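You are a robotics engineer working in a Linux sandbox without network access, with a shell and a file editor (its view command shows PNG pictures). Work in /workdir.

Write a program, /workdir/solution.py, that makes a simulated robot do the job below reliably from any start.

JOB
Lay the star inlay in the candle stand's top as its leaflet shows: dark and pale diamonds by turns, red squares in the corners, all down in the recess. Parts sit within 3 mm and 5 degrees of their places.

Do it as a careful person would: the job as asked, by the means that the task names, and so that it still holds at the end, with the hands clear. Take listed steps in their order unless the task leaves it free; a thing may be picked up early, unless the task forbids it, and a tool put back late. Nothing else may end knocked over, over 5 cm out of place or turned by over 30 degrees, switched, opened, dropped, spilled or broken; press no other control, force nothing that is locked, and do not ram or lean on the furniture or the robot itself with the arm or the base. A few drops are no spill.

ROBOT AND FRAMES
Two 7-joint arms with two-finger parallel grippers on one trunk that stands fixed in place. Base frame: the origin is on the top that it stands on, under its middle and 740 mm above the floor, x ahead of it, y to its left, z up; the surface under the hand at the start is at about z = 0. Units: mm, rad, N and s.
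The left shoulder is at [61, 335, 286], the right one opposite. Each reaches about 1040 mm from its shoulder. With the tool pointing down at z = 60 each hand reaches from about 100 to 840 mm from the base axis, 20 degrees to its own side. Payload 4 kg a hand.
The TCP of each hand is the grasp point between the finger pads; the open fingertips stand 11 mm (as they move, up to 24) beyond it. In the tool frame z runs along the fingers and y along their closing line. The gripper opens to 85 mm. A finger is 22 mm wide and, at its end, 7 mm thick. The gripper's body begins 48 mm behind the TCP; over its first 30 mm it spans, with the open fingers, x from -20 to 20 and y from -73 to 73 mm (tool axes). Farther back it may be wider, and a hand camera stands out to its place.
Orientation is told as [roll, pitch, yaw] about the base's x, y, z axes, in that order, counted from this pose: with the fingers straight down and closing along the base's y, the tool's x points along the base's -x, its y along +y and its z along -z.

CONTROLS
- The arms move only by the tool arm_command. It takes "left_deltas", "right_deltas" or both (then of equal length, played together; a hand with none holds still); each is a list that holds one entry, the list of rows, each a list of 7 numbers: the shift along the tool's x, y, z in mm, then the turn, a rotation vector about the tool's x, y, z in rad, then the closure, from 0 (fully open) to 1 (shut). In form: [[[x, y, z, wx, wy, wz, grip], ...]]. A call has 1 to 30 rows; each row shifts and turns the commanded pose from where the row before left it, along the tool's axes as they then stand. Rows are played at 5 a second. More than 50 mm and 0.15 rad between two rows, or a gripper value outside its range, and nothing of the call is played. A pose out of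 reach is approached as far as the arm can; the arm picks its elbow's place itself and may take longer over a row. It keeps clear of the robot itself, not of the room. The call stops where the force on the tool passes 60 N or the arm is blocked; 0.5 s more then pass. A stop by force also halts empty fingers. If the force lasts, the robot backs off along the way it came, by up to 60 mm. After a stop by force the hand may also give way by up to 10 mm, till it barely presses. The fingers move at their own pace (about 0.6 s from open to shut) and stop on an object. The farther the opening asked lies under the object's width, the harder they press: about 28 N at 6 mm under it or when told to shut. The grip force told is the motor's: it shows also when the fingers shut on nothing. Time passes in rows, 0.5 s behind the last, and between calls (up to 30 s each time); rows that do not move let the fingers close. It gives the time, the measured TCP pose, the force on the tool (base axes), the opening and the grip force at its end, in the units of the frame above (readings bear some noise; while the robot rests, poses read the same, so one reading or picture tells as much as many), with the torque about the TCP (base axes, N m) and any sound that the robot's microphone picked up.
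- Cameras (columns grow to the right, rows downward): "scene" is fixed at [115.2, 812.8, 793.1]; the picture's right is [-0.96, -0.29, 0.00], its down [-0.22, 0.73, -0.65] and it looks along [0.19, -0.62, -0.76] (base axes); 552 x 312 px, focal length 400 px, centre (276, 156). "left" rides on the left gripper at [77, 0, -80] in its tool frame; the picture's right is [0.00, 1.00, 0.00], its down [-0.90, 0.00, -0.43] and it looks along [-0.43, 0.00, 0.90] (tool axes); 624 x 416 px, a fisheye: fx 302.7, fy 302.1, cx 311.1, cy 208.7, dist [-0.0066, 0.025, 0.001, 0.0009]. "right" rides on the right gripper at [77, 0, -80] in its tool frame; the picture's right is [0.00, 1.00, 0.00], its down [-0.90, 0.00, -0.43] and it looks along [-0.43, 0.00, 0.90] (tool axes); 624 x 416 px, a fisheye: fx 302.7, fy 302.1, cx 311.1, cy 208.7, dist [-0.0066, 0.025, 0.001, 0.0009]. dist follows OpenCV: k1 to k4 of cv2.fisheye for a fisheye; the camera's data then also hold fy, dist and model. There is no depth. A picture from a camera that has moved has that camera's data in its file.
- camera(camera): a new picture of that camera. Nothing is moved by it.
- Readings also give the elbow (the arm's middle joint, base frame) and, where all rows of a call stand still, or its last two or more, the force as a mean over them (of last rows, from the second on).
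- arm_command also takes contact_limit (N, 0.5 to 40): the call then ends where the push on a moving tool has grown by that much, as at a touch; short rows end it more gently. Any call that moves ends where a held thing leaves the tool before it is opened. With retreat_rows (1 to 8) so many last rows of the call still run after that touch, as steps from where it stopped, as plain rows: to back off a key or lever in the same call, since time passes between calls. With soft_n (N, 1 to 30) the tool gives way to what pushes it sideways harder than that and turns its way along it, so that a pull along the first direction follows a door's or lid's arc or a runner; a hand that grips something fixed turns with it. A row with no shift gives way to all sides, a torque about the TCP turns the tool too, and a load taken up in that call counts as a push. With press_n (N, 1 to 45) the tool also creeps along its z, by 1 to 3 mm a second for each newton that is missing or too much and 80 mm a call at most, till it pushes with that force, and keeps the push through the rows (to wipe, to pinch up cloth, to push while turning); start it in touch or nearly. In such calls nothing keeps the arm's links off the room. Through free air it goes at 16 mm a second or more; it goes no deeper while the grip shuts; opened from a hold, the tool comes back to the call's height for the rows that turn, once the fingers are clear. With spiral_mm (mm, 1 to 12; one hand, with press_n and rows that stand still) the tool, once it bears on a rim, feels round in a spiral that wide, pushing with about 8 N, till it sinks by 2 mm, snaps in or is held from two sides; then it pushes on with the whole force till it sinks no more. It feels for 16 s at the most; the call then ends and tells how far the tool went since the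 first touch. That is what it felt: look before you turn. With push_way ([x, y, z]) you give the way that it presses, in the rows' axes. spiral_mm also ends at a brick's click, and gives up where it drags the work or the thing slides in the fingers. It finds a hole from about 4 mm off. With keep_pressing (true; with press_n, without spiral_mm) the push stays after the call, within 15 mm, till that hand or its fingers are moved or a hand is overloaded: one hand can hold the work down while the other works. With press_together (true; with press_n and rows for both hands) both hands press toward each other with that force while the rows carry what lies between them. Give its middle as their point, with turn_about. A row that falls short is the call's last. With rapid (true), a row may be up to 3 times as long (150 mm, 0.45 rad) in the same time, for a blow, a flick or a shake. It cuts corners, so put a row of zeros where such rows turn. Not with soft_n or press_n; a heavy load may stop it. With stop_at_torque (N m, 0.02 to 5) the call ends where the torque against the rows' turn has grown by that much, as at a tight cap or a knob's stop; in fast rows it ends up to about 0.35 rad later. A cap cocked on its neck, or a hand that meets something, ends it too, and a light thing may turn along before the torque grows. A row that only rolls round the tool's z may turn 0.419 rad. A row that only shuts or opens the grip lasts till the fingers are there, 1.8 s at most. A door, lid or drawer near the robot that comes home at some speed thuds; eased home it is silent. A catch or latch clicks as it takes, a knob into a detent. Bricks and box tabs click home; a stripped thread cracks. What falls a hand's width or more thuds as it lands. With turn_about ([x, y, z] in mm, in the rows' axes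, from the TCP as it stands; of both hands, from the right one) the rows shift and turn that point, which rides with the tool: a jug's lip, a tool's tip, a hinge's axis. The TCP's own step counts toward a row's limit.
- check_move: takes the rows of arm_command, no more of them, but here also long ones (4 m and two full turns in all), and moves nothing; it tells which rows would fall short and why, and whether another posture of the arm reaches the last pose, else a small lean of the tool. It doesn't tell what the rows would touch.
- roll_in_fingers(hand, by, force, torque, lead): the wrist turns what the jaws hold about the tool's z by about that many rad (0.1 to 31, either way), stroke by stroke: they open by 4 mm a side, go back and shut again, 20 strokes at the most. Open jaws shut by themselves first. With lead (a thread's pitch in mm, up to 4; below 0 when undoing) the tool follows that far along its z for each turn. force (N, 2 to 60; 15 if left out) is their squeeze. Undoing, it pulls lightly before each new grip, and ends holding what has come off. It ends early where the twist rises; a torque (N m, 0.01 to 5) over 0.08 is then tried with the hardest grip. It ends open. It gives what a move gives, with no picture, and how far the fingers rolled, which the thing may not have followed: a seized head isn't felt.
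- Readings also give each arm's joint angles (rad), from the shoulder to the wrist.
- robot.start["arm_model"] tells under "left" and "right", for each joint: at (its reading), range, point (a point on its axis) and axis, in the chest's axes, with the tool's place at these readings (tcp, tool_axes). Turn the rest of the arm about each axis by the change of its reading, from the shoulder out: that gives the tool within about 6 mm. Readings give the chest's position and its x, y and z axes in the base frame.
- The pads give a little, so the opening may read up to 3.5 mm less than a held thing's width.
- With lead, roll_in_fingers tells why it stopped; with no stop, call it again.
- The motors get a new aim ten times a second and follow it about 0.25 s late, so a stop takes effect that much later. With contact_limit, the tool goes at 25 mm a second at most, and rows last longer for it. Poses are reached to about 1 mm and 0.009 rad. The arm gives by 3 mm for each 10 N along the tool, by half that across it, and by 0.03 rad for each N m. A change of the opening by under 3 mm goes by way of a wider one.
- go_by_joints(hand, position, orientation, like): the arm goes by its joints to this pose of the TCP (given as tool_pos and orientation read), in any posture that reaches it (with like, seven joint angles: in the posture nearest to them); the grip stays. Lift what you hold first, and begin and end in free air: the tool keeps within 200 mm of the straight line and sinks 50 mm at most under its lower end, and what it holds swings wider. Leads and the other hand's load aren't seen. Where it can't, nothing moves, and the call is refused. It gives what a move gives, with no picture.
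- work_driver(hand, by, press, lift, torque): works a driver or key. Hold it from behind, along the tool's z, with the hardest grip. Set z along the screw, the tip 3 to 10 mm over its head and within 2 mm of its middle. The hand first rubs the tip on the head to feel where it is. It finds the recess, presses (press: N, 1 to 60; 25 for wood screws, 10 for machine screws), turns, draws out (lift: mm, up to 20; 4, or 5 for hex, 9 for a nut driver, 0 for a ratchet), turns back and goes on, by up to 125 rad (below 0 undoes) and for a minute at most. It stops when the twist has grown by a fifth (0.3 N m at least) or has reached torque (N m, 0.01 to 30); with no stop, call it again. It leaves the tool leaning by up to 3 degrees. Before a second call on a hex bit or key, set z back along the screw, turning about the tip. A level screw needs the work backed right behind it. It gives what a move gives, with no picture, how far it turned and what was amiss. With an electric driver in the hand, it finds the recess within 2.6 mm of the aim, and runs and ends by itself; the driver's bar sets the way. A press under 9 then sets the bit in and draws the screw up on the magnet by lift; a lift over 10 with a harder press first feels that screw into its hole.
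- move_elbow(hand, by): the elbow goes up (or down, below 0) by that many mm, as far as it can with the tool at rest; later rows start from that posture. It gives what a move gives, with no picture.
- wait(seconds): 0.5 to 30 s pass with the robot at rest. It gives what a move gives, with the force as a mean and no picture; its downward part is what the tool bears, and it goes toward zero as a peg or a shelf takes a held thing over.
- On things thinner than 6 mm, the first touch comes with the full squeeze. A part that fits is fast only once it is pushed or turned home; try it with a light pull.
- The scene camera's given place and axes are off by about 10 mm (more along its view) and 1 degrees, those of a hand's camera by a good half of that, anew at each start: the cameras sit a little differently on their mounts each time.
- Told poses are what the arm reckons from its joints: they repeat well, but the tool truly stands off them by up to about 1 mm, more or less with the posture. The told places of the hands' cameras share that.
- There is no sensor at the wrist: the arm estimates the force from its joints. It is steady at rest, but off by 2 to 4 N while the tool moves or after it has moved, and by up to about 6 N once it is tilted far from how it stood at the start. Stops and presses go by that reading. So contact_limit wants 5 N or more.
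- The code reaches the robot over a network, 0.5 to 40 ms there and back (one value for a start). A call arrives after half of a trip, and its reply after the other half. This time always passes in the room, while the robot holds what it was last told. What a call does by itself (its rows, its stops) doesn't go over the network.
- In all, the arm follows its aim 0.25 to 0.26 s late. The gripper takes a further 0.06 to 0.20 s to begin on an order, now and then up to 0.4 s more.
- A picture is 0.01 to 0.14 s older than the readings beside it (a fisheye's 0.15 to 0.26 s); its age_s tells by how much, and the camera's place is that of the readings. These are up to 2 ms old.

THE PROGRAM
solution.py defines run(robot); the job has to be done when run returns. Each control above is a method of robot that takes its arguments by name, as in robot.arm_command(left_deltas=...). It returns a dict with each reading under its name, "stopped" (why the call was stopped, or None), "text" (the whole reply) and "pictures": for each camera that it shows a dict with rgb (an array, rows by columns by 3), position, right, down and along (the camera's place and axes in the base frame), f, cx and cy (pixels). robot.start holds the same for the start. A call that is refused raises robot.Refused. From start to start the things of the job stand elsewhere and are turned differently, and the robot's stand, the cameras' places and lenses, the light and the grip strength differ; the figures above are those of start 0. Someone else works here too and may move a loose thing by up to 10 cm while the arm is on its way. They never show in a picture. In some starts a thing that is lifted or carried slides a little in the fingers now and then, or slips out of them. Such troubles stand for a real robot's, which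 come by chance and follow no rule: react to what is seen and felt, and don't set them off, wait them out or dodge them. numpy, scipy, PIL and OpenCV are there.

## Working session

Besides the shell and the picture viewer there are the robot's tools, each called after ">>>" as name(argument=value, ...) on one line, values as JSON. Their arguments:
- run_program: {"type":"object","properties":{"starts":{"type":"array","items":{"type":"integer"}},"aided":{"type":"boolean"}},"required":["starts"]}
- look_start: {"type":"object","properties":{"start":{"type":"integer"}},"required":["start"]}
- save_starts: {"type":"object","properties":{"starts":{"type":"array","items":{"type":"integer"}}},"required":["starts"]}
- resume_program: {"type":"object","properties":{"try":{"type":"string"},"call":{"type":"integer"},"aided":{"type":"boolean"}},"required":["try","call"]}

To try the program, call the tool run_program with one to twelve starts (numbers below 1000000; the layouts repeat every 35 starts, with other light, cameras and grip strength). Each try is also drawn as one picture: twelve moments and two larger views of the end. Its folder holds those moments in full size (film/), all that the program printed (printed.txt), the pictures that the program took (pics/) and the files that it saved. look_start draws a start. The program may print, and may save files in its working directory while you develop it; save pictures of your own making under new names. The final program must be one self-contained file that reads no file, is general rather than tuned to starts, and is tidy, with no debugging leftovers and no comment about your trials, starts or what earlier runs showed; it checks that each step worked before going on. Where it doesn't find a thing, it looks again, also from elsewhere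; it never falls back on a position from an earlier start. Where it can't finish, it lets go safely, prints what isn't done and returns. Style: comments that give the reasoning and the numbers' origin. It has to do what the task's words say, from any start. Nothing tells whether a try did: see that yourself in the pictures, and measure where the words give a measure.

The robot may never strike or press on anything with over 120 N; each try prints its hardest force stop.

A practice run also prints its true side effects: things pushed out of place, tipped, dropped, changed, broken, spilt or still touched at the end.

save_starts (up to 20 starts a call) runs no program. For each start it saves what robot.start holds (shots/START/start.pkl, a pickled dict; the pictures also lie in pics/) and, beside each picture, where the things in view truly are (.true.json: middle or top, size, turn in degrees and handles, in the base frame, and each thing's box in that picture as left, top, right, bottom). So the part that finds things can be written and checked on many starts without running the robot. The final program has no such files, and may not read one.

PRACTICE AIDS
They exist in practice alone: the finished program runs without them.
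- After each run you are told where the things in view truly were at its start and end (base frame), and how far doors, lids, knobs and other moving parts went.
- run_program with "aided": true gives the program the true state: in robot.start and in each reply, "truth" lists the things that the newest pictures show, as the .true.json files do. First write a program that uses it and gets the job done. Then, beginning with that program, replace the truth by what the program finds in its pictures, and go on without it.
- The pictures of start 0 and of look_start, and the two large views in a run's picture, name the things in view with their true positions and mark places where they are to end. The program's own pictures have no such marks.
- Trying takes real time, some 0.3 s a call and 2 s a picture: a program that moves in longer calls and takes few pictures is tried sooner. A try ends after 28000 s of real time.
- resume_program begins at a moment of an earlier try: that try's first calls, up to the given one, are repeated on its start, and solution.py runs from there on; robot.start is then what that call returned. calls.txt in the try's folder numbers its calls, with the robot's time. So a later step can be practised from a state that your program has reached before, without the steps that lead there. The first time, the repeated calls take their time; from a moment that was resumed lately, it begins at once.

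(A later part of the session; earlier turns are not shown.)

```bash
cd /workdir && cat dev/src/g_work.py
```

```text
# --------------------------------------------------------------------------------------
# What is known of the top and the parts
# --------------------------------------------------------------------------------------

def slot_poses(angle, radius, yaw):
    return [flat_pose(0, 0, 0, angle + k * np.pi / 2) @ flat_pose(radius, 0, LAID, yaw) for k in range(4)]


# The leaflet's steps in their order, as places in the top's frame. Seen from above, the dark
# diamonds point 22.5 degrees counter-clockwise from the top's axes, the pale ones 67.5.
SLOTS = ([("red", T) for T in slot_poses(np.pi / 4, GRID * (1 + np.sqrt(0.5)), np.pi / 4)]
         + [("dark", T) for T in slot_poses(EIGHTH, GRID * np.cos(EIGHTH), 0)]
         + [("pale", T) for T in slot_poses(3 * EIGHTH, GRID * np.cos(EIGHTH), 0)])

# The job allows 3 mm and 5 degrees; what is left is for the error in seeing.
IN_PLACE = 2.4
IN_LINE = np.radians(3.5)
# A part that is caught on the rim has a corner 5 too high; pictures tell that to 2 mm.
RAISED = 3.0


def alike(T, kind):
    """The poses in which a part looks the same as at T."""
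    return [T @ flat_pose(0, 0, 0, yaw) for yaw in np.arange(0, 6.2, SHAPE[kind].period)]


def nearest_alike(T, kind, to):
    return max(alike(T, kind), key=lambda each: each[:3, 0] @ to[:3, 0])


def off_slot(slot, T):
    """How far a part at T (the top's frame) lies beside this slot, is turned in it, and has its
    highest corner over a laid part's face."""
    kind, place = SLOTS[slot]
    miss = step_between(place, nearest_alike(T, kind, place))
    return np.array([length(miss[:2]), abs(miss[5]), carry(T, SHAPE[kind].vertices())[:, 2].max() - LAID])


def sits_in(slot, T):
    return (off_slot(slot, T) < (IN_PLACE, IN_LINE, RAISED)).all()


def levelled(T, z):
    return flat_pose(*T[:2, 3], z, yaw_of(T))


def seen_at(z, T, eye):
    """The level pose at height z that lies on the line of sight to T."""
    return flat_pose(*(eye + (T[:3, 3] - eye) * (eye[2] - z) / (eye[2] - T[2, 3])), yaw_of(T))


def apart(A, B):
    return length((A - B)[:2, 3])


class Part:
    """A loose part. doubt is that of its place. A rough pose comes from patches of colour, not
    from edges. looks counts the close looks that it has been given."""

    def __init__(self, kind, T, doubt=np.inf, rough=False):
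        self.kind, self.T, self.doubt, self.rough, self.looks = kind, T, doubt, rough, 0


class Work:
    """The top's pose, the loose parts (base frame) and the laid ones (the top's frame)."""

    def __init__(self):
        self.top, self.loose, self.laid = None, [], {}
        self.felt = set()           # the slots whose parts the fingers know to be down
        self.bar = 0.76             # the share of edges and colour that makes a sighting a part

    def bodies(self, but=None):
        return ([(SHAPE[part.kind], part.T) for part in self.loose if part is not but]
                + [(SHAPE[SLOTS[slot][0]], self.top @ T) for slot, T in self.laid.items() if slot != but])

    def missing(self, kinds=SHAPE):
        known = [part.kind for part in self.loose] + [SLOTS[slot][0] for slot in self.laid]
        return [kind for kind in kinds if known.count(kind) < 4]

    def kin(self, kind, but=None):
        """The bodies of the known parts of a kind."""
        return ([(SHAPE[kind], part.T) for part in self.loose if part.kind == kind and part is not but]
                + [(SHAPE[kind], self.top @ T) for slot, T in self.laid.items() if SLOTS[slot][0] == kind])

    def on_top(self, T, margin=0.0):
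        return TOP.outside(carry(inverse(self.top), T[:3, 3])) < margin

    def ground(self, xy):
        """The height of the bench or of the top at these places."""
        return RIM_HEIGHT * (TOP.outside((xy - self.top[:2, 3]) @ self.top[:2, :2]) < 0)

    def slot_under(self, part):
        """The open slot that a loose part has all but reached, if any."""
        T = inverse(self.top) @ part.T
        return next((slot for slot, (kind, _) in enumerate(SLOTS) if kind == part.kind and slot not in self.laid
                     and (off_slot(slot, T) < (8, 0.2, THICKNESS + 4)).all()), None)

    def find_top(self, view):
        """Looks for the top anywhere in the picture. True if it is found."""
        score, T = spot_top(view)
        if score < 0.12:
            return False
        # The star looks the same after a quarter turn, but the laid parts keep their numbers.
        if self.top is not None:
            T = nearest_alike(T, "red", self.top)
        before, self.top, fits = self.top, T, []
        # Till the camera is calibrated, the top may seem to lie some 15 mm too high or too low.
        for z in (T if before is None else before)[2, 3] + np.array([0, 8, -8, 16, -16]):
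            fit = Fit(seen_at(z, T, view.camera[:3, 3]))
            for _ in range(2):
                fit = fit_top(view, fit.T, (20, 20, 8, 0.02, 0.02, 0.1), self.bodies(),
                              [flat_spans(12, 0.12), flat_spans(3, 0.03)])
            if fit.good(0.5, 4.0) and fit.count >= 30:
                fits.append(fit)
                if fit.support > 0.75:
                    break
        self.top = max(fits, key=lambda fit: fit.support).T if fits else before
        return bool(fits)

    def track_top(self, view):
        """Measures the top anew near where it was. True if it is seen there."""
        for searches in ([flat_spans(2, 0.01)], [flat_spans(12, 0.1), flat_spans(3, 0.02)]):
            fit = fit_top(view, levelled(self.top, RIM_HEIGHT), (5, 5, 1.0, 0.003, 0.003, 0.05), self.bodies(), searches)
            if fit.good(0.6) and fit.count >= 24:
                self.top = fit.T
                return True
        return False

    def track_laid(self, view):
        """Measures the laid parts anew, as each newcomer may nudge its neighbours. Only their
        free edges count: along a neighbour, the shadow in the joint would pass for dark wood."""
        def free_edges(view, T):
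            edges = part_edges(view, SLOTS[slot][0], T, others, sunk=True)
            beside = carry(T, edges.points + 2.5 * edges.normals)
            for shape, other in others:
                free = shape.outside(carry(inverse(other), beside)) > 0
                edges, beside = edges.where(free), beside[free]
            return edges

        for slot, T in self.laid.items():
            others = self.bodies(but=slot)
            fit = fit_pose([view], free_edges, self.top @ T, (0.4, 0.4, 0.02, 1e-3, 1e-3, 0.012))
            if fit.good(0.6):
                self.laid[slot] = inverse(self.top) @ fit.T

    def fit_laid(self, views, slot, T):
        """Fits a part as lying down in its slot, near T (the top's frame)."""
        return fit_part(views, SLOTS[slot][0], self.top @ levelled(T, LAID), (1, 1, 0.02, 1e-3, 1e-3, 0.03),
                        self.bodies(but=slot), [flat_spans(1.5, 0.04)], sunk=True)

    def confirm_laid(self, view, slot):
        """Whether a part that was just laid shows where it was put. One picture can't tell its
        height, but one that isn't down seems to lie off its place."""
        expected = self.top @ self.laid[slot]
        colour = face_likeness([view], SLOTS[slot][0], expected, self.bodies(but=slot))
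        fit = self.fit_laid([view], slot, self.laid[slot])
        T = inverse(self.top) @ fit.T
        if (colour or 0) > 0.6 and fit.good(0.4) and apart(fit.T, expected) < 1.6 and sits_in(slot, T):
            self.laid[slot] = T
            return True
        return False

    def check_slot(self, views, slot):
        """Books a slot as filled or as open, by pictures from several sides. False if a part
        that was laid there still shows, but doesn't seem to sit."""
        kind, known = SLOTS[slot][0], slot in self.laid
        T, others = self.laid.get(slot, SLOTS[slot][1]), self.bodies(but=slot)
        colour = face_likeness(views, kind, self.top @ T, others)
        # An empty slot has its neighbours' edges round it, so only a missing part is sought there.
        if colour is None or not (known or self.missing([kind])):
            return True
        # The shadows in the joints mislead the fit; but a part that is down, with all its
        # neighbours round it, has no room to be out of place.
        down = slot in self.felt
        if colour > 0.6 and down and all(other in self.laid for other, (_, place) in enumerate(SLOTS)
                                         if apart(place, SLOTS[slot][1]) < GRID):
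            return True
        self.laid.pop(slot, None)
        self.felt.discard(slot)
        if colour > 0.6:
            flat = self.fit_laid(views, slot, T)
            free = fit_part(views, kind, flat.T, (3, 3, 3, 0.1, 0.1, 0.03), others, sunk=True)
            T = inverse(self.top) @ flat.T
            if (flat.good(0.45 if known else 0.6) and sits_in(slot, T)
                    and (down or off_slot(slot, inverse(self.top) @ free.T)[2] < RAISED)):
                self.laid[slot] = T
                self.felt |= {slot} if down else set()
        return slot in self.laid or not known or colour <= 0.6

    def measure(self, view, part, bar):
        """Fits a loose part in one picture, at about the height and lean that it is known to have.
        None if its edges and its patch of colour, taken together, agree less than the bar asks;
        the leaflet's corners and the like have a pale part's edges, but their colour runs on."""
        sunk = self.on_top(part.T)
        guess, others = part.T, self.bodies(but=part)
        if not sunk:
            others.append((TOP, raised(self.top, -RECESS_DEPTH)))
        if tilt_of(guess) < 0.02 and guess[2, 3] < THICKNESS + PAD + 1:
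            ring, outward = SHAPE[part.kind].outline(6, z=-THICKNESS)
            bench, pad = ground_shares(view, carry(guess, ring + 14 * outward))
            guess = levelled(guess, THICKNESS + PAD * pad / max(bench + pad, 0.1))
        height, lean = (0.15, 0.004) if tilt_of(guess) < 0.02 else (1.0, 0.04)
        fit = fit_part([view], part.kind, guess, (8, 8, height, lean, lean, 0.2), others,
                       [flat_spans(7, 0.15), flat_spans(2, 0.04)], sunk)
        if not fit.good(0.4, 3.0):
            return None
        match = None if sunk else patch_match(view, view.unhidden(self.kin(part.kind, part)), part.kind, fit.T)
        return fit if (fit.support if match is None else (fit.support + match) / 2) >= bar else None

    def notice(self, view):
        """Brings the list of parts that lie flat on the bench up to date with a picture."""
        for part in list(self.loose):
            # A part is gone from where its own colour would have to show, but the bench does.
            face = carry(part.T, 0.35 * SHAPE[part.kind].vertices()[:4])
            if apart(part.T, view.camera) < view.camera[2, 3] and view.sees(face).all():
                tone = view.sample(view.tone, view.project(face))
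                if (likeness(tone, "bench") + likeness(tone, "pad")).min() > 0.5:
                    self.loose.remove(part)
        for kind, guess in spot_parts(view, self.top):
            known = next((part for part in self.loose if part.kind == kind and apart(part.T, guess) < 24), None)
            if self.on_top(guess) or (known and (known.rough or tilt_of(known.T) > 0.05)):
                continue
            self.loose = [each for each in self.loose if each is not known]
            fit = self.measure(view, Part(kind, levelled(guess, THICKNESS)), self.bar)
            if fit is not None:
                known = known or Part(kind, fit.T)
                if fit.spread[:2].max() < known.doubt or apart(fit.T, known.T) > 8:
                    known.T, known.doubt = nearest_alike(fit.T, kind, known.T), fit.spread[:2].max()
            if known is not None:
                self.loose.append(known)
        # A fifth part of a kind shows that a mere patch of its colour was none.
        self.loose = [part for part in self.loose if not part.rough or len(self.kin(part.kind)) <= 4]

    def fit_fallen(self, views, kind, guess, eye):
        """Fits a part that was spotted from the eye and may have fallen in any way: into the
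        recess, on the rim, on other parts, aslant on any of these or against the top's side."""
        levels = [RIM_HEIGHT + z for z in (LAID, THICKNESS, LAID + THICKNESS) if self.on_top(guess, 20)]
        levels += [z for z in (THICKNESS, 2 * THICKNESS) if not self.on_top(guess, -20)]
        searches = [flat_spans(6, 0.15), (0, 0, 4, 0.4, 0.25, 0), flat_spans(2, 0.05), (0, 0, 2, 0.15, 0.1, 0)]
        fits = [fit_part(views, kind, seen_at(z, guess, eye), (8, 8, 6, 0.4, 0.4, 0.2), (), searches, sunk=True)
                for z in levels + [1.5 * THICKNESS]]
        fit = max(fits, key=lambda fit: fit.count * fit.support)
        for z in levels:
            # On the bench there is nothing low to lie aslant on, so a small lean is only an error.
            if np.abs(carry(fit.T, SHAPE[kind].vertices()[:4])[:, 2] - z).max() < (4 if z == THICKNESS else 1.8):
                return fit_part(views, kind, levelled(fit.T, z), (2, 2, 0.02, 1e-3, 1e-3, 0.05), sunk=True)
        return fit

    def find_fallen(self, views, place, radius):
        """Finds missing parts near a place, however they lie, in pictures from several sides."""
        def near(T):
            return length(T[:2, 3] - place[:2]) < radius

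        self.loose = [part for part in self.loose if not near(part.T) or tilt_of(part.T) < 0.05]
        for view in views:
            self.notice(view)
        # From one side a part that stands on edge can look like one that lies flat.
        for part in [part for part in self.loose if near(part.T) and not self.on_top(part.T)]:
            sights = [(view, view.unhidden(self.kin(part.kind, part))) for view in views]
            if -1 < mean_match(sights, part.kind, part.T) < 0.7:
                self.loose.remove(part)
        for kind in self.missing():
            known, fits = self.kin(kind), []
            for view in views:
                for guess in [T for each, T in spot_parts(view, self.top, 0.4) if each == kind and near(T)]:
                    if not any(apart(T, guess) < 12 for T in [T for _, T in known] + [fit.T for fit in fits]):
                        fit = self.fit_fallen(views, kind, guess, view.camera[:3, 3])
                        if fit.good(0.55, 2.0) and all(length((T - fit.T)[:3, 3]) > 8 for _, T in known):
                            fits.append(fit)
            fit = max(fits, key=lambda fit: fit.support, default=None)
            if fit is None or fit.support < 0.8:
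                match, T = fit_standing(views, kind, place, radius, self.ground, known)
                sights = [(view, view.unhidden(known)) for view in views]
                if match > self.bar and (fit is None or match > mean_match(sights, kind, fit.T) + 0.05):
                    self.loose.append(Part(kind, T, rough=True))
                    continue
            if fit is not None:
                self.loose.append(Part(kind, fit.T, 0.0))

    def review(self, views):
        """Tells from pictures taken from several sides which slots are filled, and where parts
        lie loose on the top or against it."""
        self.loose = [part for part in self.loose if not self.on_top(part.T)]
        before = dict(self.laid)
        for slot in range(len(SLOTS)):
            self.check_slot(views, slot)
        self.find_fallen(views, self.top[:3, 3], 175)
        # A laid part may have been taken for gone because a fallen one hides it. One that shows
        # in its slot but fits nowhere counts as loose, and is left to the fingertips to judge.
        for slot, T in before.items():
            kind = SLOTS[slot][0]
            if slot not in self.laid and not any(apart(own, self.top @ T) < 20 for _, own in self.kin(kind)):
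                self.laid[slot] = T
                if not self.check_slot(views, slot):
                    self.loose.append(Part(kind, self.top @ T, 0.0))

    def seat(self, slot):
        """Where in its slot a part is to go (the top's frame). The cells leave 0.6 mm between
        parts, less than the arm can be sure of. So squares go right into their corners and
        dark diamonds a little outward, which about doubles the play round the pale ones;
        those go into the middle of the gap that is seen between their neighbours."""
        kind, place = SLOTS[slot]
        outward, wanted = {"red": (0.8, 0.2), "dark": (1.3, 0.35), "pale": (0.0, 1.6)}[kind]
        place = pose(outward * unit(place[:3, 3] * (1, 1, 0))) @ place
        outline = SHAPE[kind].outline(2, 0.15)[0]

        def misses(step):
            points = carry(place @ flat_pose(*step[:2], 0, step[2] / 30), outline)
            # A pale diamond falls past the wall unguided, so it keeps a bit farther from that.
            gap = inside_recess(points) - 0.25 * (kind == "pale")
            for other, T in self.laid.items():
                gap = np.minimum(gap, SHAPE[SLOTS[other][0]].outside(carry(inverse(T), points)))
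            return np.r_[np.maximum(0, wanted - gap), 0.2 * step]

        step = optimize.least_squares(misses, np.zeros(3)).x
        return place @ flat_pose(*step[:2], 0, step[2] / 30)
```

```bash
cd /workdir && sed -n 1,370p dev/src/h_job.py
```

```text
# --------------------------------------------------------------------------------------
# The job
# --------------------------------------------------------------------------------------

HIGH = TALLEST + 60         # a TCP height that clears everything, seen or not
HOVER = 55.0                # from a grip on the bench up to where the load clears the work
PLUMB = 0.44                # the lean of the tool at which its camera looks straight down
DETOUR = 6.0                # what it costs to put a part down elsewhere and grip it anew
HOPELESS = 60.0             # a plan that costs more than this is not tried
PRESS = 10.0                # N on a part's face; enough to drag it, and far from marking wood
MOST_STEPS = 120             # twelve parts need thirteen steps if all goes well
MOST_TROUBLES = 25


def tool_axes(yaw, tilt=0.0):
    return turn(yaw * UP) @ TOOL_DOWN @ turn((0, tilt, 0))


def bearing(hand, point):
    return np.arctan2(*(point[:2] - hand.chain.shoulder[:2])[::-1])


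class Plan:
    """Which part to grip how, with the posture over it; slot is None if it is only moved."""

    def __init__(self, cost, part, grips, number, posture, slot=None):
        self.cost, self.part, self.grips, self.posture, self.slot = cost, part, grips, posture, slot
        self.grip = grips.poses[number]


class Job:
    def __init__(self, robot):
        self.robot = robot
        self.hands = [Hand(robot, side) for side in ("left", "right")]
        self.room, self.work = Room(self.hands), Work()
        self.hand = self.hands[0]
        self.laying = {kind: laying_grips(kind) for kind in SHAPE}
        self.moving = {kind: moving_grips(kind) + face_grips(kind) for kind in SHAPE}
        self.held = None                    # the part in the fingers; its T is in the tool's frame
        self.gripped, self.hold = 0.0, None     # the opening at which they met it, and its Hold
        self.across = []                    # where between the pads the squares' middles sat
        self.mishaps, self.examined = [], 0     # places where a part was missed or lost
        self.setbacks = self.alarms = 0     # troubles, and slides seen, since a part was last laid
        self.unsearched = np.ones(self.room.height.shape)
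        self.chance = np.random.default_rng(0)

    # ---- Getting about ----

    def rise(self):
        """Straight up, if the hand is down among the work."""
        hand = self.hand
        tips = hand.aim[2, 3] + 24 * hand.aim[2, 2]
        if tips < OVER_WORK:
            above = raised(hand.aim, 12)
            hand.glide(above, backed_off(above, OVER_WORK - tips), pace=12)

    def travel(self, hand, posture):
        """Takes a hand to a posture, by a way on which it and its load clear the work and the room."""
        self.rise()
        load = 0 if self.held is None else carry(self.held.T, SHAPE[self.held.kind].vertices())[:, 2].max()
        hand.follow(self.room.way(hand, hand.joints, posture, hand.opening, OVER_WORK + np.clip(load - 24, 0, 15)))

    def reach_any(self, hand, targets, costs=0.0, limit=8.0):
        """Goes to the handiest of these tool poses. False if none is safe."""
        q, cost, _ = self.room.postures(hand, targets, hand.opening)
        total = np.where(cost < limit, cost + costs + np.abs(q - hand.joints).max(1) / 3, np.inf)
        for best in np.argsort(total)[:3]:
            if np.isfinite(total[best]):
                try:
                    self.travel(hand, q[best])
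                    return True
                except NoWay:
                    continue
        return False

    # ---- Looking round ----

    def rough_top(self):
        """Roughly where the top is, from the first pictures; straight ahead if they don't show it."""
        pictures = self.robot.start["pictures"]
        views = [View(pictures[hand.side], hand.lens, hand.opening) for hand in self.hands]
        views.append(View(pictures["scene"], Lens(pictures["scene"], np.eye(4))))
        score, T = max((spot_top(view) for view in views), key=lambda spotted: spotted[0])
        return T[:3, 3] if score > 0.12 else np.array([320.0, 0, RIM_HEIGHT])

    def choose_hand(self, place):
        """One hand reaches all that lies round the top: the nearer. The other makes room."""
        for hand in self.hands:
            hand.glide(raised(hand.aim, max(HIGH - hand.aim[2, 3], 0)), pace=40)
        self.hand, idle = sorted(self.hands, key=lambda hand: length(hand.chain.shoulder - place))
        outward = np.radians(50) * np.sign(idle.chain.shoulder[1])
        aside = idle.chain.shoulder * (1, 1, 0) + turn(outward * UP) @ (260, 0, HIGH + 20)
        yaws = np.arange(0, 6.2, np.pi / 6)
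        self.reach_any(idle, np.array([pose(aside, tool_axes(yaw)) for yaw in yaws]))

    def look(self):
        """A picture from the working hand, in which its load counts as a part of the hand."""
        view = self.hand.look()
        if self.held is not None:
            view.hand.append((SHAPE[self.held.kind], view.tool @ self.held.T))
        return view

    def look_at(self, point, distances, yaws, tilts):
        """A picture of a point, from as early a choice of distance, yaw and tilt as is handy;
        None if there is no safe pose for it. The point falls a little above the picture's
        middle, since the fingers fill its lower part."""
        mount, targets, costs = self.hand.lens.mount, [], []
        for (i, distance), yaw, (k, tilt) in itertools.product(enumerate(distances), yaws, enumerate(tilts)):
            axes = tool_axes(yaw, tilt)
            targets.append(pose(point - axes @ carry(mount, distance * np.array([0, -0.1, 1])), axes))
            costs.append(0.7 * i + 0.5 * k)
        if self.reach_any(self.hand, np.array(targets), np.array(costs), limit=2.5):
            return self.look()
        return None

    def take_in(self, view):
        """Enters a picture in the floor plan. What was in its frame but didn't show as bare
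        may hide a part, so it stays worth a look from elsewhere."""
        framed, bare = self.room.carve(view, self.work.top, self.work.bodies())
        self.unsearched[framed] *= np.where(bare, 0.05, 0.2)[framed]

    def roam(self, middle, spread, count):
        """Gives pictures from above, each of the place near the middle that is least searched."""
        near = np.exp(-(length(self.room.xy - middle[:2]) / spread) ** 2 / 2)
        near *= (self.room.xy[..., 0] > -100) & (self.room.xy[..., 0] < FARTHEST - 60)      # on the bench
        for _ in range(count):
            worth = cv2.GaussianBlur(near * self.unsearched, (0, 0), 90 / Room.CELL)
            point = np.r_[self.room.xy[np.unravel_index(worth.argmax(), worth.shape)], 0]
            yaws = self.chance.uniform(0, 1) + np.arange(0, 6.2, np.pi / 4)
            view = self.look_at(point, (330, 420, 520), yaws, (PLUMB, 0.0, -0.3))
            if view is None:
                self.unsearched[length(self.room.xy - point[:2]) < 130] *= 0.1
                continue
            yield view
            self.take_in(view)

    def find_top(self, near):
        """Looks from above till the top is seen; gives the pictures taken."""
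        views = []
        for view in self.roam(near, 250, 10):
            views.append(view)
            if self.work.find_top(view):
                return views
        raise Trouble("the candle stand's top is not to be found")

    def yaws_round(self, point, degrees):
        """Yaws for the hand over a point, about the middle of the wrist's range, from the nearer end on."""
        middle = bearing(self.hand, point) + np.pi
        return middle + np.radians(degrees) * (1 if wrap(yaw_of(self.hand.aim) - np.pi - middle) < 0 else -1)

    def calibrate_camera(self):
        """The camera sits some 5 mm off its told place, far more than the job allows. The top's
        edges, seen with the hand turned five ways, put that right. Gives the pictures taken."""
        hand, work = self.hand, self.work
        views, tops = [], []
        for number, yaw in enumerate(self.yaws_round(work.top[:3, 3], (-120, -60, 0, 60, 120))):
            distances = (165, 210, 270, 350, 460)[number % 2:]
            view = self.look_at(work.top[:3, 3], distances, yaw + np.array([0, 0.25, -0.25]),
                                (0.0, PLUMB)[::-1 if number % 2 else 1])
            if view is not None and work.find_top(view):
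                views.append(view)
                tops.append(work.top)
                self.room.carve(view, work.top, [])
        if len(views) < 3:
            raise Trouble("the top can't be seen from enough sides")
        top, disagreement = calibrate(hand.lens, views, tops)
        if disagreement > 1.5:
            hand.lens.correct(np.zeros(10))
            raise Trouble("the pictures of the top disagree")
        work.top, hand.calibrated = top, True
        return views

    def survey(self):
        """Finds the top, calibrates the camera on it and finds the parts round it."""
        work = self.work
        views = self.find_top(self.rough_top() if work.top is None else work.top[:3, 3])
        views += self.calibrate_camera()
        self.room.forget()
        self.unsearched[:] = 1
        for view in views:
            work.notice(view)
            self.take_in(view)
        self.seek(SHAPE, work.top[:3, 3], 300, 8)

    def seek(self, kinds, middle, spread, count):
        """Looks round till all parts of these kinds are accounted for."""
        if self.work.missing(kinds):
            for view in self.roam(middle, spread, count):
                self.work.notice(view)
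                if not self.work.missing(kinds):
                    self.take_in(view)
                    break

    def look_round(self, point, nearest):
        """Pictures of a point from three sides, which also tell how high things lie there."""
        self.rise()
        self.hand.open_to(FULL_OPENING)
        views = [self.look_at(point, nearest * np.array([1, 1.25, 1.65, 2.3]), yaw + np.array([0, 0.25, -0.25]),
                              (-0.1, 0.1, PLUMB))
                 for yaw in self.yaws_round(point, (-100, 0, 100) + self.chance.uniform(-12, 12, 3))]
        return [view for view in views if view is not None]

    def inspect(self):
        """Finds out what lies in and on the top."""
        work = self.work
        views, tops = self.look_round(work.top[:3, 3], 200), []
        if len(views) < 2:
            raise Trouble("there is too little room to look at the top")
        for view in views:
            if not work.track_top(view):
                self.find_top(work.top[:3, 3])
                raise Trouble("the top is no longer where it was")
            tops.append(work.top)
        # The top itself is the best measure of where each picture was taken from.
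        for view, top in zip(views, tops):
            view.shift(work.top @ inverse(top))
        work.review(views)
        for view in views:
            self.take_in(view)

    def examine(self, place):
        """Finds out what lies round a place of the bench where a part was lost."""
        views = self.look_round(np.r_[place[:2], 0], 240)
        if len(views) > 1:
            self.work.find_fallen(views, place, 130)
        for view in views:
            self.take_in(view)

    # ---- Choosing ----

    def misses(self, part):
        return sum(length(place[:2] - part.T[:2, 3]) < 20 for place in self.mishaps)

    def pick_costs(self, part, grips):
        """For each grip, the posture over the part and what gripping it so costs."""
        work, tools = self.work, part.T @ grips.poses
        gap = np.minimum(hand_gap(tools, (grips.width, grips.opening), work.top, work.bodies(but=part)),
                         hand_gap(tools, (grips.opening,), work.top, [(SHAPE[part.kind], part.T)]) + 2)
        q, cost = np.zeros((len(tools), 7)), np.full(len(tools), np.inf)
        clear = (gap > 0.8) & (tools[:, 2, 2] < -0.5)
        if clear.any():
            q[clear], cost[clear] = self.descent_costs(tools[clear], HOVER, grips.opening)
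        # After more than one setback in a row, other grips get their chance.
        shuffle = np.clip(max(self.setbacks, self.misses(part)) - 1, 0, 2) * self.chance.uniform(0, 1.5, len(tools))
        return q, cost + grips.costs + np.maximum(0, 3 - gap) / 2 + shuffle

    def descent_costs(self, tools, height, opening):
        """The postures at this height over the tool poses, and the costs of going down from there."""
        low, cost, swivels = self.room.postures(self.hand, tools, opening)
        q, above = self.hand.chain.solve(backed_off(tools, height), swivels)
        fine = np.isfinite(cost + above) & (np.abs(q - low).max(1) < 0.8)
        if fine.any():
            above[fine] += self.room.risk(self.hand, q[fine], opening)
        brushing = self.room.brushing(np.concatenate([tools, backed_off(tools, height)]), opening)
        return q, np.where(fine, np.maximum(cost, above) + brushing.reshape(2, -1).max(0), np.inf)

    def place_costs(self, slot, grips):
        """For each grip, the best of the part's like poses in a slot (the top's frame), the
        posture over that, and its cost."""
        work, kind = self.work, SLOTS[slot][0]
        seats = np.array(alike(work.seat(slot), kind))
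        tools = (work.top @ seats[:, None] @ grips).reshape(-1, 4, 4)
        lifted = raised(tools, LAYING_DEPTH[kind] + 1.3 if kind == "pale" else 1.0)
        gap = hand_gap(lifted, (WIDTH[kind], WIDTH[kind] + RELEASE_PLAY), work.top, work.bodies())
        q, cost = np.zeros((len(tools), 7)), np.full(len(tools), np.inf)
        clear = gap > 0.5
        if clear.any():
            q[clear], cost[clear] = self.descent_costs(tools[clear], 40, WIDTH[kind] + RELEASE_PLAY)
        return seats, q.reshape(len(seats), -1, 7), (cost + np.maximum(0, 2 - gap)).reshape(len(seats), -1)

    def plan_laying(self, parts, slots):
        plans = []
        grips = self.laying[parts[0].kind]
        places = [(slot, *self.place_costs(slot, grips.poses)[1:]) for slot in slots]
        for part in parts:
            q, cost = self.pick_costs(part, grips)
            cost = cost + np.abs(q - self.hand.joints).max(1) / 3
            for slot, place_q, place_cost in places:
                total = (cost + place_cost + np.abs(place_q - q).max(2) / 3).min(0)
                plans.append(Plan(total.min(), part, grips, total.argmin(), q[total.argmin()], slot))
        return plans

    def plan_moving(self, parts):
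        plans = []
        for part in parts:
            for grips in self.moving[part.kind]:
                q, cost = self.pick_costs(part, grips)
                cost = cost + np.abs(q - self.hand.joints).max(1) / 3
                plans.append(Plan(cost.min() + DETOUR, part, grips, cost.argmin(), q[cost.argmin()]))
        return plans

    def plan(self, parts):
        """The cheapest next move with one of these parts."""
        kind = self.next_kind()
        slots = [slot for slot in range(len(SLOTS)) if SLOTS[slot][0] == kind and slot not in self.work.laid]
        fitting = [part for part in parts if part.kind == kind and tilt_of(part.T) < 0.02]
        plans = self.plan_laying(fitting, slots) if fitting else []
        if not plans or min(plan.cost for plan in plans) > DETOUR + 2:
            plans += self.plan_moving(parts)
        return min(plans, key=lambda plan: plan.cost + self.misses(plan.part))

    # ---- Handling ----

    def measure_anew(self, view, part):
        """The part may have been moved meanwhile, and from close by it is seen far better."""
        work = self.work
        # On the top, wood borders on wood, and fewer edges show.
        fit = work.measure(view, part, 0.45 if work.on_top(part.T) else work.bar - 0.12)
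        if fit is None:
            work.loose.remove(part)
            work.notice(view)
            raise Trouble(f"a {NAME[part.kind]} is no longer where it was")
        part.T, part.doubt = nearest_alike(fit.T, part.kind, part.T), 0.0
        work.notice(view)
        self.take_in(view)

    def approach(self, plan):
        """Brings the open hand over a part; gives the plan that holds for it as seen from there."""
        hand, work, part = self.hand, self.work, plan.part
        # A costly grip may bring the arm near something. Looks from a safe distance come first
        # then; they bear out the part, and show how much room there is round it.
        while plan.cost - DETOUR * (plan.slot is None) > 4 and part.looks < 2 and not work.on_top(part.T):
            part.looks += 1
            yaws = self.chance.uniform(0, 6.2) + np.array([0, 0.5, -0.5, 1, -1, 1.6, -1.6])
            view = self.look_at(part.T[:3, 3], (200, 260, 330, 460), yaws, (PLUMB, 0.2))
            if view is not None and not part.rough:
                self.measure_anew(view, part)
                plan = self.plan([part])
        for _ in range(4):
            if plan.cost > HOPELESS:
                raise Trouble(f"the hand can't get at a {NAME[part.kind]}")
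            self.rise()
            hand.open_to(plan.grips.opening)
            self.travel(hand, plan.posture)
            if part.rough:
                return plan
            before = part.T
            self.measure_anew(hand.look(), part)
            miss = step_between(before, part.T)
            gap = hand_gap((part.T @ plan.grip)[None], (plan.grips.width, plan.grips.opening),
                           work.top, work.bodies(but=part))[0]
            if length(miss[:3]) < 12 and length(miss[3:]) < 0.2 and gap > 0.5:
                return plan
            plan = self.plan([part])
        raise Trouble(f"a {NAME[part.kind]} can't be measured")

    def grip(self, plan):
        """Goes down on the part and takes it."""
        hand, part = self.hand, plan.part
        tool, part.doubt = part.T @ plan.grip, np.inf
        above = raised(tool, 15)
        if not (hand.glide(backed_off(above, 12)) and hand.feel_down(above, tool, pace=3)):
            raise Trouble(f"the fingers met something on their way to a {NAME[part.kind]}")
        hand.open_to(plan.grips.width - 10)
        # The pads give by up to 3.5; a diamond taken by its tips turns a little instead.
        if not -5 < hand.opening - plan.grips.width < 3:
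            hand.open_to(plan.grips.opening)
            raise Trouble(f"the fingers missed a {NAME[part.kind]}")
        self.work.loose = [each for each in self.work.loose if each is not part]
        self.held, self.gripped, lying, part.T = part, hand.opening, part.T, inverse(hand.pose) @ part.T
        if plan.slot is None:
            return
        # The fingers hide little of a square's sides, so the squares tell where the pads centre a part.
        across = np.median(self.across) if self.across and part.kind != "red" else None
        self.hold = Hold(hand.look(), part.kind, lying, across)
        if not self.hold.measured:
            plan.slot = None
            return
```

```bash
cd /workdir && sed -n 370,700p dev/src/h_job.py; cat dev/build.py; cat dev/x_p8.py dev/src/x_p8.py 2>/dev/null
```

```text
            return
        part.T = self.hold.T
        if part.kind == "red":
            self.across.append(part.T[1, 3])

    def fetch(self, plan):
        """Takes a part to its slot or, if it can't be laid as it is gripped, to a handier spot."""
        hand, place = self.hand, plan.part.T[:3, 3]
        try:
            plan = self.approach(plan)
            self.grip(plan)
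        except Trouble:
            self.mishaps.append(place)
            raise
        above = raised(hand.aim, 15)
        hand.glide(above, backed_off(above, HOVER - 15), pace=12, rest=True)
        self.check_hold()
        if plan.slot is None:
            self.put_aside()
        else:
            self.lay(plan.slot)

    def holds(self):
        """Fingers that have shut further than on the part have lost it."""
        if self.held is not None and self.hand.opening < self.gripped - 4:
            self.held = None
            self.mishaps.append(self.hand.pose[:3, 3])
        return self.held is not None

    def check_hold(self):
        name = NAME[self.held.kind]
        if not self.holds():
            raise Trouble(f"a {name} slipped out of the fingers")

    def measure_work(self):
        """Checks that the held part hasn't slid, and measures the work anew. The same camera saw
        both, so its errors and the arm's drop out of the way from the one to the other."""
        view = self.look()
        self.check_hold()
        if not self.work.track_top(view):
            self.work.find_top(view)
            raise Trouble("the top is no longer where it was")
        # A shadow that hides the edges would do so again, so each alarm in a row takes more proof.
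        if self.hold.kept(view) < 0.2 - 0.08 * self.alarms:
            self.alarms += 1
            raise Trouble(f"a {NAME[self.held.kind]} has slid in the fingers")
        self.work.track_laid(view)

    def tool_for(self, place):
        """The tool pose that puts the held part at a pose in the top's frame."""
        return self.work.top @ place @ inverse(self.held.T)

    def settle_at(self, place, within, back):
        """Brings the held part to a pose in the top's frame. The arm ignores steps under 1 mm
        and lands up to 0.5 mm off, but reads its pose to 0.1 mm; so it draws back by a shift
        and comes anew till it has landed well. False if it was stopped."""
        hand, corners = self.hand, SHAPE[self.held.kind].vertices()[4:]
        aim = wanted = self.tool_for(place)
        back = pose(self.work.top[:3, :3] @ back)
        if not hand.glide(aim, pace=4, rest=True):
            return False
        for attempt in range(6):
            miss = carry(hand.pose @ self.held.T, corners) - carry(wanted @ self.held.T, corners)
            if length(miss[:, :2]).max() < within + 0.03 * attempt:
                break
            aim = nudged(aim, 0.5 * step_between(hand.pose, wanted))
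            if not hand.glide(back @ aim, aim, pace=3.5, rest=True):
                return False
        return True

    def lay(self, slot):
        """Carries the held part to a slot, sets it in and checks that it sits there."""
        hand, work, part = self.hand, self.work, self.held
        kind = part.kind
        seats, q, cost = self.place_costs(slot, inverse(part.T)[None])
        best = (cost[:, 0] + np.abs(q[:, 0] - hand.joints).max(1) / 3).argmin()
        if not np.isfinite(cost[best, 0]):
            raise Trouble(f"the {NAME[kind]} sits badly in the fingers")
        self.travel(hand, q[best, 0])
        seat = lambda: nearest_alike(work.seat(slot), kind, seats[best])
        for _ in range(2):
            self.measure_work()
            if self.set_pale(seat) if kind == "pale" else self.set_against_wall(seat):
                break
            hand.glide(raised(hand.aim, 20))
        else:
            raise Trouble(f"the {NAME[kind]} doesn't go in")
        hand.open_to(WIDTH[kind] + RELEASE_PLAY)
        self.held, self.alarms, work.laid[slot] = None, 0, seat()
        above = raised(hand.aim, 12)
        hand.glide(above, backed_off(above, 45), pace=12, rest=True)
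        view = hand.look()
        if not (work.track_top(view) and work.confirm_laid(view, slot)):
            raise Trouble(f"a {NAME[kind]} may not sit in its place")
        work.track_laid(view)
        self.take_in(view)
        self.setbacks = 0
        if kind != "pale":      # it went down in the fingers; a pale one fell the last bit
            work.felt.add(slot)

    def fingers_clear(self, place):
        openings = self.hand.opening, WIDTH[self.held.kind] + RELEASE_PLAY
        return hand_gap(self.tool_for(place)[None], openings, self.work.top, self.work.bodies())[0]

    def set_against_wall(self, seat):
        """Squares and dark diamonds have open room toward the star's middle. They go down where
        there is the most of it, to 1.2 mm over the floor, and then slide out to their seats."""
        def room(shift):
            place = raised(pose(shift) @ seat(), 1.2)
            outline = carry(work.top @ place, SHAPE[self.held.kind].outline(30, z=3 - THICKNESS)[0])
            return min(gap_to_work(outline, work.top, work.bodies()).min(), self.fingers_clear(place) + 1)

        hand, work = self.hand, self.work
        if self.fingers_clear(raised(seat(), 1.2)) < 0:
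            raise Trouble(f"the {NAME[self.held.kind]} sits badly in the fingers")
        inward = max((-by * unit(seat()[:3, 3] * (1, 1, 0)) for by in (2.4, 2.9, 3.6, 4.5, 5.5)), key=room)
        gate, low = (self.tool_for(raised(pose(inward) @ seat(), z)) for z in (THICKNESS + 3, 1.2))
        if not (hand.glide(gate, pace=10) and hand.feel_down(low, pace=2.6, rest=True)):
            return False
        self.measure_work()
        return self.settle_at(raised(seat(), 1.2), 0.45, 2.4 * unit(inward))

    def set_pale(self, seat):
        """A pale diamond is lined up just over its neighbours, and goes straight down between
        them till the fingertips are about to meet them."""
        hand = self.hand
        gate = THICKNESS + 2.5
        if not hand.glide(self.tool_for(raised(seat(), gate)), pace=10, rest=True):
            return False
        self.measure_work()
        if not self.settle_at(raised(seat(), gate), 0.3, 3 * UP):
            return False
        lowest = next((z for z in np.arange(1.0, 9.5, 0.25) if self.fingers_clear(raised(seat(), z)) > 0.8), None)
        if lowest is None:
            raise Trouble("the pale diamond sits badly in the fingers")
        if not hand.feel_down(raised(hand.aim, lowest - gate), pace=1.5, rest=True):
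            return False
        # Caught on a neighbour, it would pivot in the fingers rather than push back.
        self.measure_work()
        return True

    def free_spots(self):
        """The best spots of the bench to put a part down on, and what each costs."""
        hand, work = self.hand, self.work
        spots = self.room.at_level(THICKNESS / 2)[::4, ::4].reshape(-1, 3)
        free = np.minimum(self.room.distances(~self.room.plain)[::4, ::4].ravel() + 5,      # less its blur
                          TOP.outside(carry(inverse(work.top), spots)) - 10)
        for place in [T[:3, 3] for _, T in work.bodies()] + self.mishaps[-3:]:
            free = np.minimum(free, length((spots - place)[:, :2]) - TIP)
        away = length(spots[:, :2] - hand.chain.shoulder[:2])
        costs = ((np.maximum(0, 85 - free) / 15) ** 2 + (np.maximum(0, np.abs(away - 420) - 120) / 40) ** 2
                 + length(spots - hand.aim[:3, 3]) / 300 + self.chance.uniform(0, 0.5, len(spots)))
        chosen = [spot for spot in np.argsort(costs)[:30] if free[spot] > TIP + 10]
        if not chosen:
            raise Trouble("there is no free spot on the bench")
        return spots[chosen] * (1, 1, 0), costs[chosen]

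    def put_aside(self):
        """Puts the held part down on a free and handy spot of the bench. One that is held by its
        faces is let go at 45 degrees, twice the lean at which it tips over, and falls flat."""
        hand, work, part = self.hand, self.work, self.held
        by_faces = abs(part.T[1, 2]) > 0.7
        rest = pose(axes=turn(by_faces * np.pi / 4 * unit(np.cross(UP, part.T[2, :3]))))
        rest = raised(rest, (5.0 if by_faces else 0.5) - carry(rest, SHAPE[part.kind].vertices())[:, 2].min())
        spots, costs = self.free_spots()
        yaws = np.arange(0, 6.2, np.pi / 6)
        places = np.array([flat_pose(*spot, yaw) @ rest for spot in spots for yaw in yaws])
        tools, opening = places @ inverse(part.T), min(hand.opening + 14, FULL_OPENING)
        q, cost = self.descent_costs(tools, HOVER, opening)
        cost += np.repeat(costs, len(yaws)) + np.abs(q - hand.joints).max(1) / 3
        cost += 100 * (hand_gap(raised(tools, 3), (opening,), work.top, work.bodies()) < 1)
        best = cost.argmin()
        if cost[best] > HOPELESS:
            raise Trouble("there is no handy spot on the bench")
        spot = spots[best // len(yaws)]
        self.travel(hand, q[best])
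        view = self.look()
        self.check_hold()
        if sum(ground_shares(view, spot + TIP * np.mgrid[-1:1:7j, -1:1:7j, :1].reshape(3, -1).T)) < 0.75:
            self.mishaps.append(spot)
            raise Trouble("a spot of the bench is no longer free")
        above = backed_off(tools[best], 15)
        hand.glide(backed_off(above, 10))
        hand.feel_down(above, tools[best], pace=2)
        self.check_hold()
        hand.open_to(opening)
        self.held = None
        hand.glide(above, backed_off(above, HOVER - 15), pace=12, rest=True)
        if by_faces:
            self.examine(spot)
        else:
            work.loose.append(Part(part.kind, levelled(places[best], THICKNESS)))
            work.notice(hand.look())

    def coax(self, part, goal):
        """Drags a part that lies on the top toward a pose in the top's frame, with the shut fingertips
        on its face, and stirs it there so that it drops past whatever it is caught on. Gives how
        far the face then is over that of a laid part, at the spot that was highest."""
        def height():
            return (inverse(work.top) @ hand.pose @ inverse(ways.poses[best]))[2, 3] - LAID

        hand, work, ways = self.hand, self.work, touches()
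        lying, corners = inverse(work.top) @ part.T, SHAPE[part.kind].vertices()[:4]
        heights = carry(lying, corners)[:, 2]
        spot = carry(lying, 0.3 * corners[heights.argmax()] * (np.ptp(heights) > 1.5))
        face = flat_pose(*spot, yaw_of(lying))
        q, cost = self.descent_costs(work.top @ face @ ways.poses, 40, 0.0)
        best = (cost + ways.costs + np.abs(q - hand.joints).max(1) / 3).argmin()
        if cost[best] > HOPELESS:
            raise Trouble(f"the hand can't get at a {NAME[part.kind]}")
        self.rise()
        hand.open_to(0)
        self.travel(hand, q[best])
        if not work.track_top(hand.look()):
            raise Trouble("the top is no longer where it was")
        tool = work.top @ face @ ways.poses[best]
        hand.glide(raised(tool, 16))
        touched = not hand.feel_down(raised(tool, LAID - 6 - spot[2]), pace=1.5)
        # Anything lower than a laid part's face is the rim or the floor, and no part.
        if touched and height() > -3:
            # The stirring is wider than the play in a slot, and ends against the recess's wall.
            drag = carry(nearest_alike(goal, part.kind, lying) @ inverse(lying), spot) - spot
            angles = np.linspace(0, 4 * np.pi, 17) + np.arctan2(goal[1, 3], goal[0, 3])
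            path = np.vstack([np.linspace(0, 1, 2 + int(length(drag) / 1.5))[:, None] * drag,
                              drag + 2.5 * np.c_[np.cos(angles), np.sin(angles), 0 * angles]])
            into_tool = work.top[:3, :3].T @ tool[:3, :3]
            steps = np.diff(path * (1, 1, 0), axis=0) @ into_tool
            hand.play(np.c_[steps, 0 * steps], press_n=PRESS, push_way=(-UP @ into_tool).tolist())
            hand.aim = hand.pose
        return height()

    def clear_top(self, part):
        """Deals with a part that lies loose on the top. One that has all but reached its slot is
        coaxed in; else it is lifted out or, where the fingers find no room, dragged elsewhere."""
        work = self.work
        slot = work.slot_under(part)
        if slot is None or self.misses(part) % 3 == 2:
            plan = self.plan([part])
            if plan.cost < HOPELESS:
                return self.fetch(plan)
        self.mishaps.append(part.T[:3, 3])
        if part.rough:
            raise Trouble(f"the hand can't get at a {NAME[part.kind]}")
        if slot is None:
            shifts = [pose(turn(yaw * UP) @ (12, 0, 0)) @ part.T for yaw in self.chance.uniform(0, 6.3, 5)]
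            outline = SHAPE[part.kind].outline(6, z=3 - THICKNESS)[0]
            room = gap_to_work(in_poses(np.array(shifts), outline), work.top, work.bodies(but=part)).mean(1)
            self.coax(part, levelled(inverse(work.top) @ shifts[room.argmax()], LAID))
        elif abs(self.coax(part, work.seat(slot))) < 1.5:
            work.laid[slot] = work.seat(slot)
            work.felt.add(slot)
        self.inspect()

    # ---- The whole ----

    def next_kind(self):
        return next((kind for slot, (kind, _) in enumerate(SLOTS) if slot not in self.work.laid), None)

    def recover(self):
        """After trouble: frees the hand, and looks at everything that may have changed."""
        work = self.work
        self.unsearched[:] = 1
        self.hand.play([np.zeros(6)] * 2)
        if self.holds():
            self.put_aside()
        self.inspect()
        kinds, looked = [self.next_kind() or "pale"], []
        for number, place in list(enumerate(self.mishaps))[:-5:-1]:
            if ((number >= self.examined or work.missing(kinds)) and not work.on_top(pose(place), -20)
                    and all(length((place - other)[:2]) > 50 for other in looked)):
                self.examine(place)
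                looked.append(place)
        self.examined = len(self.mishaps)
        self.seek(kinds, work.top[:3, 3], 350, 12)
        if work.missing(kinds):
            work.bar = max(work.bar - 0.06, 0.58)

    def step(self):
        """Does the next thing that is to be done. True once the star is seen to be whole."""
        work, kind = self.work, self.next_kind()
        strays = [part for part in work.loose if work.on_top(part.T)]
        parts = [part for part in work.loose if part.kind == kind]
        if kind is None:
            self.inspect()
            return self.next_kind() is None
        if strays:
            self.clear_top(max(strays, key=lambda part: part.T[2, 3]))
        elif parts:
            self.fetch(self.plan(parts))
        else:
            raise Trouble(f"no {NAME[kind]} is to be seen")
        return False

    def run(self):
        self.choose_hand(self.rough_top())
        troubled, troubles = False, 0
        for _ in range(MOST_STEPS):
            try:
                if not self.hand.calibrated:
                    self.survey()
                elif troubled:
                    self.recover()
                elif self.step():
                    break
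                troubled = False
            except Trouble as trouble:
                print(f"Looking again: {trouble}.")
                troubled, troubles, self.setbacks = True, troubles + 1, self.setbacks + 1
                if troubles > MOST_TROUBLES:
                    break
        self.finish()

    def finish(self):
        """Lets go of what is still held, lifts the hand clear and tells how far the job got."""
        hand = self.hand
        try:
            if self.holds():
                self.put_aside()
        except Trouble:
            if self.holds():
                hand.feel_down(raised(hand.aim, -hand.aim[2, 3]), pace=3)
                hand.open_to(hand.opening + 10)
        self.rise()
        open_slots = [NAME[kind] for slot, (kind, _) in enumerate(SLOTS) if slot not in self.work.laid]
        print("Not laid: " + ", ".join(open_slots) + "." if open_slots else "The star is laid.")


def run(robot):
    Job(robot).run()
import glob,sys,os
d=os.path.dirname(os.path.abspath(__file__))
s=''.join(open(f).read() for f in sorted(glob.glob(d+'/src/*.py')))
for t in sys.argv[1:]: s+='\n\n'+open(d+'/'+t).read()
compile(s,'solution.py','exec')
open(d+'/../solution.py','w').write(s);print(len(s.splitlines()),'lines')
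MOST_TROUBLES = 8
MOST_STEPS = 45
```

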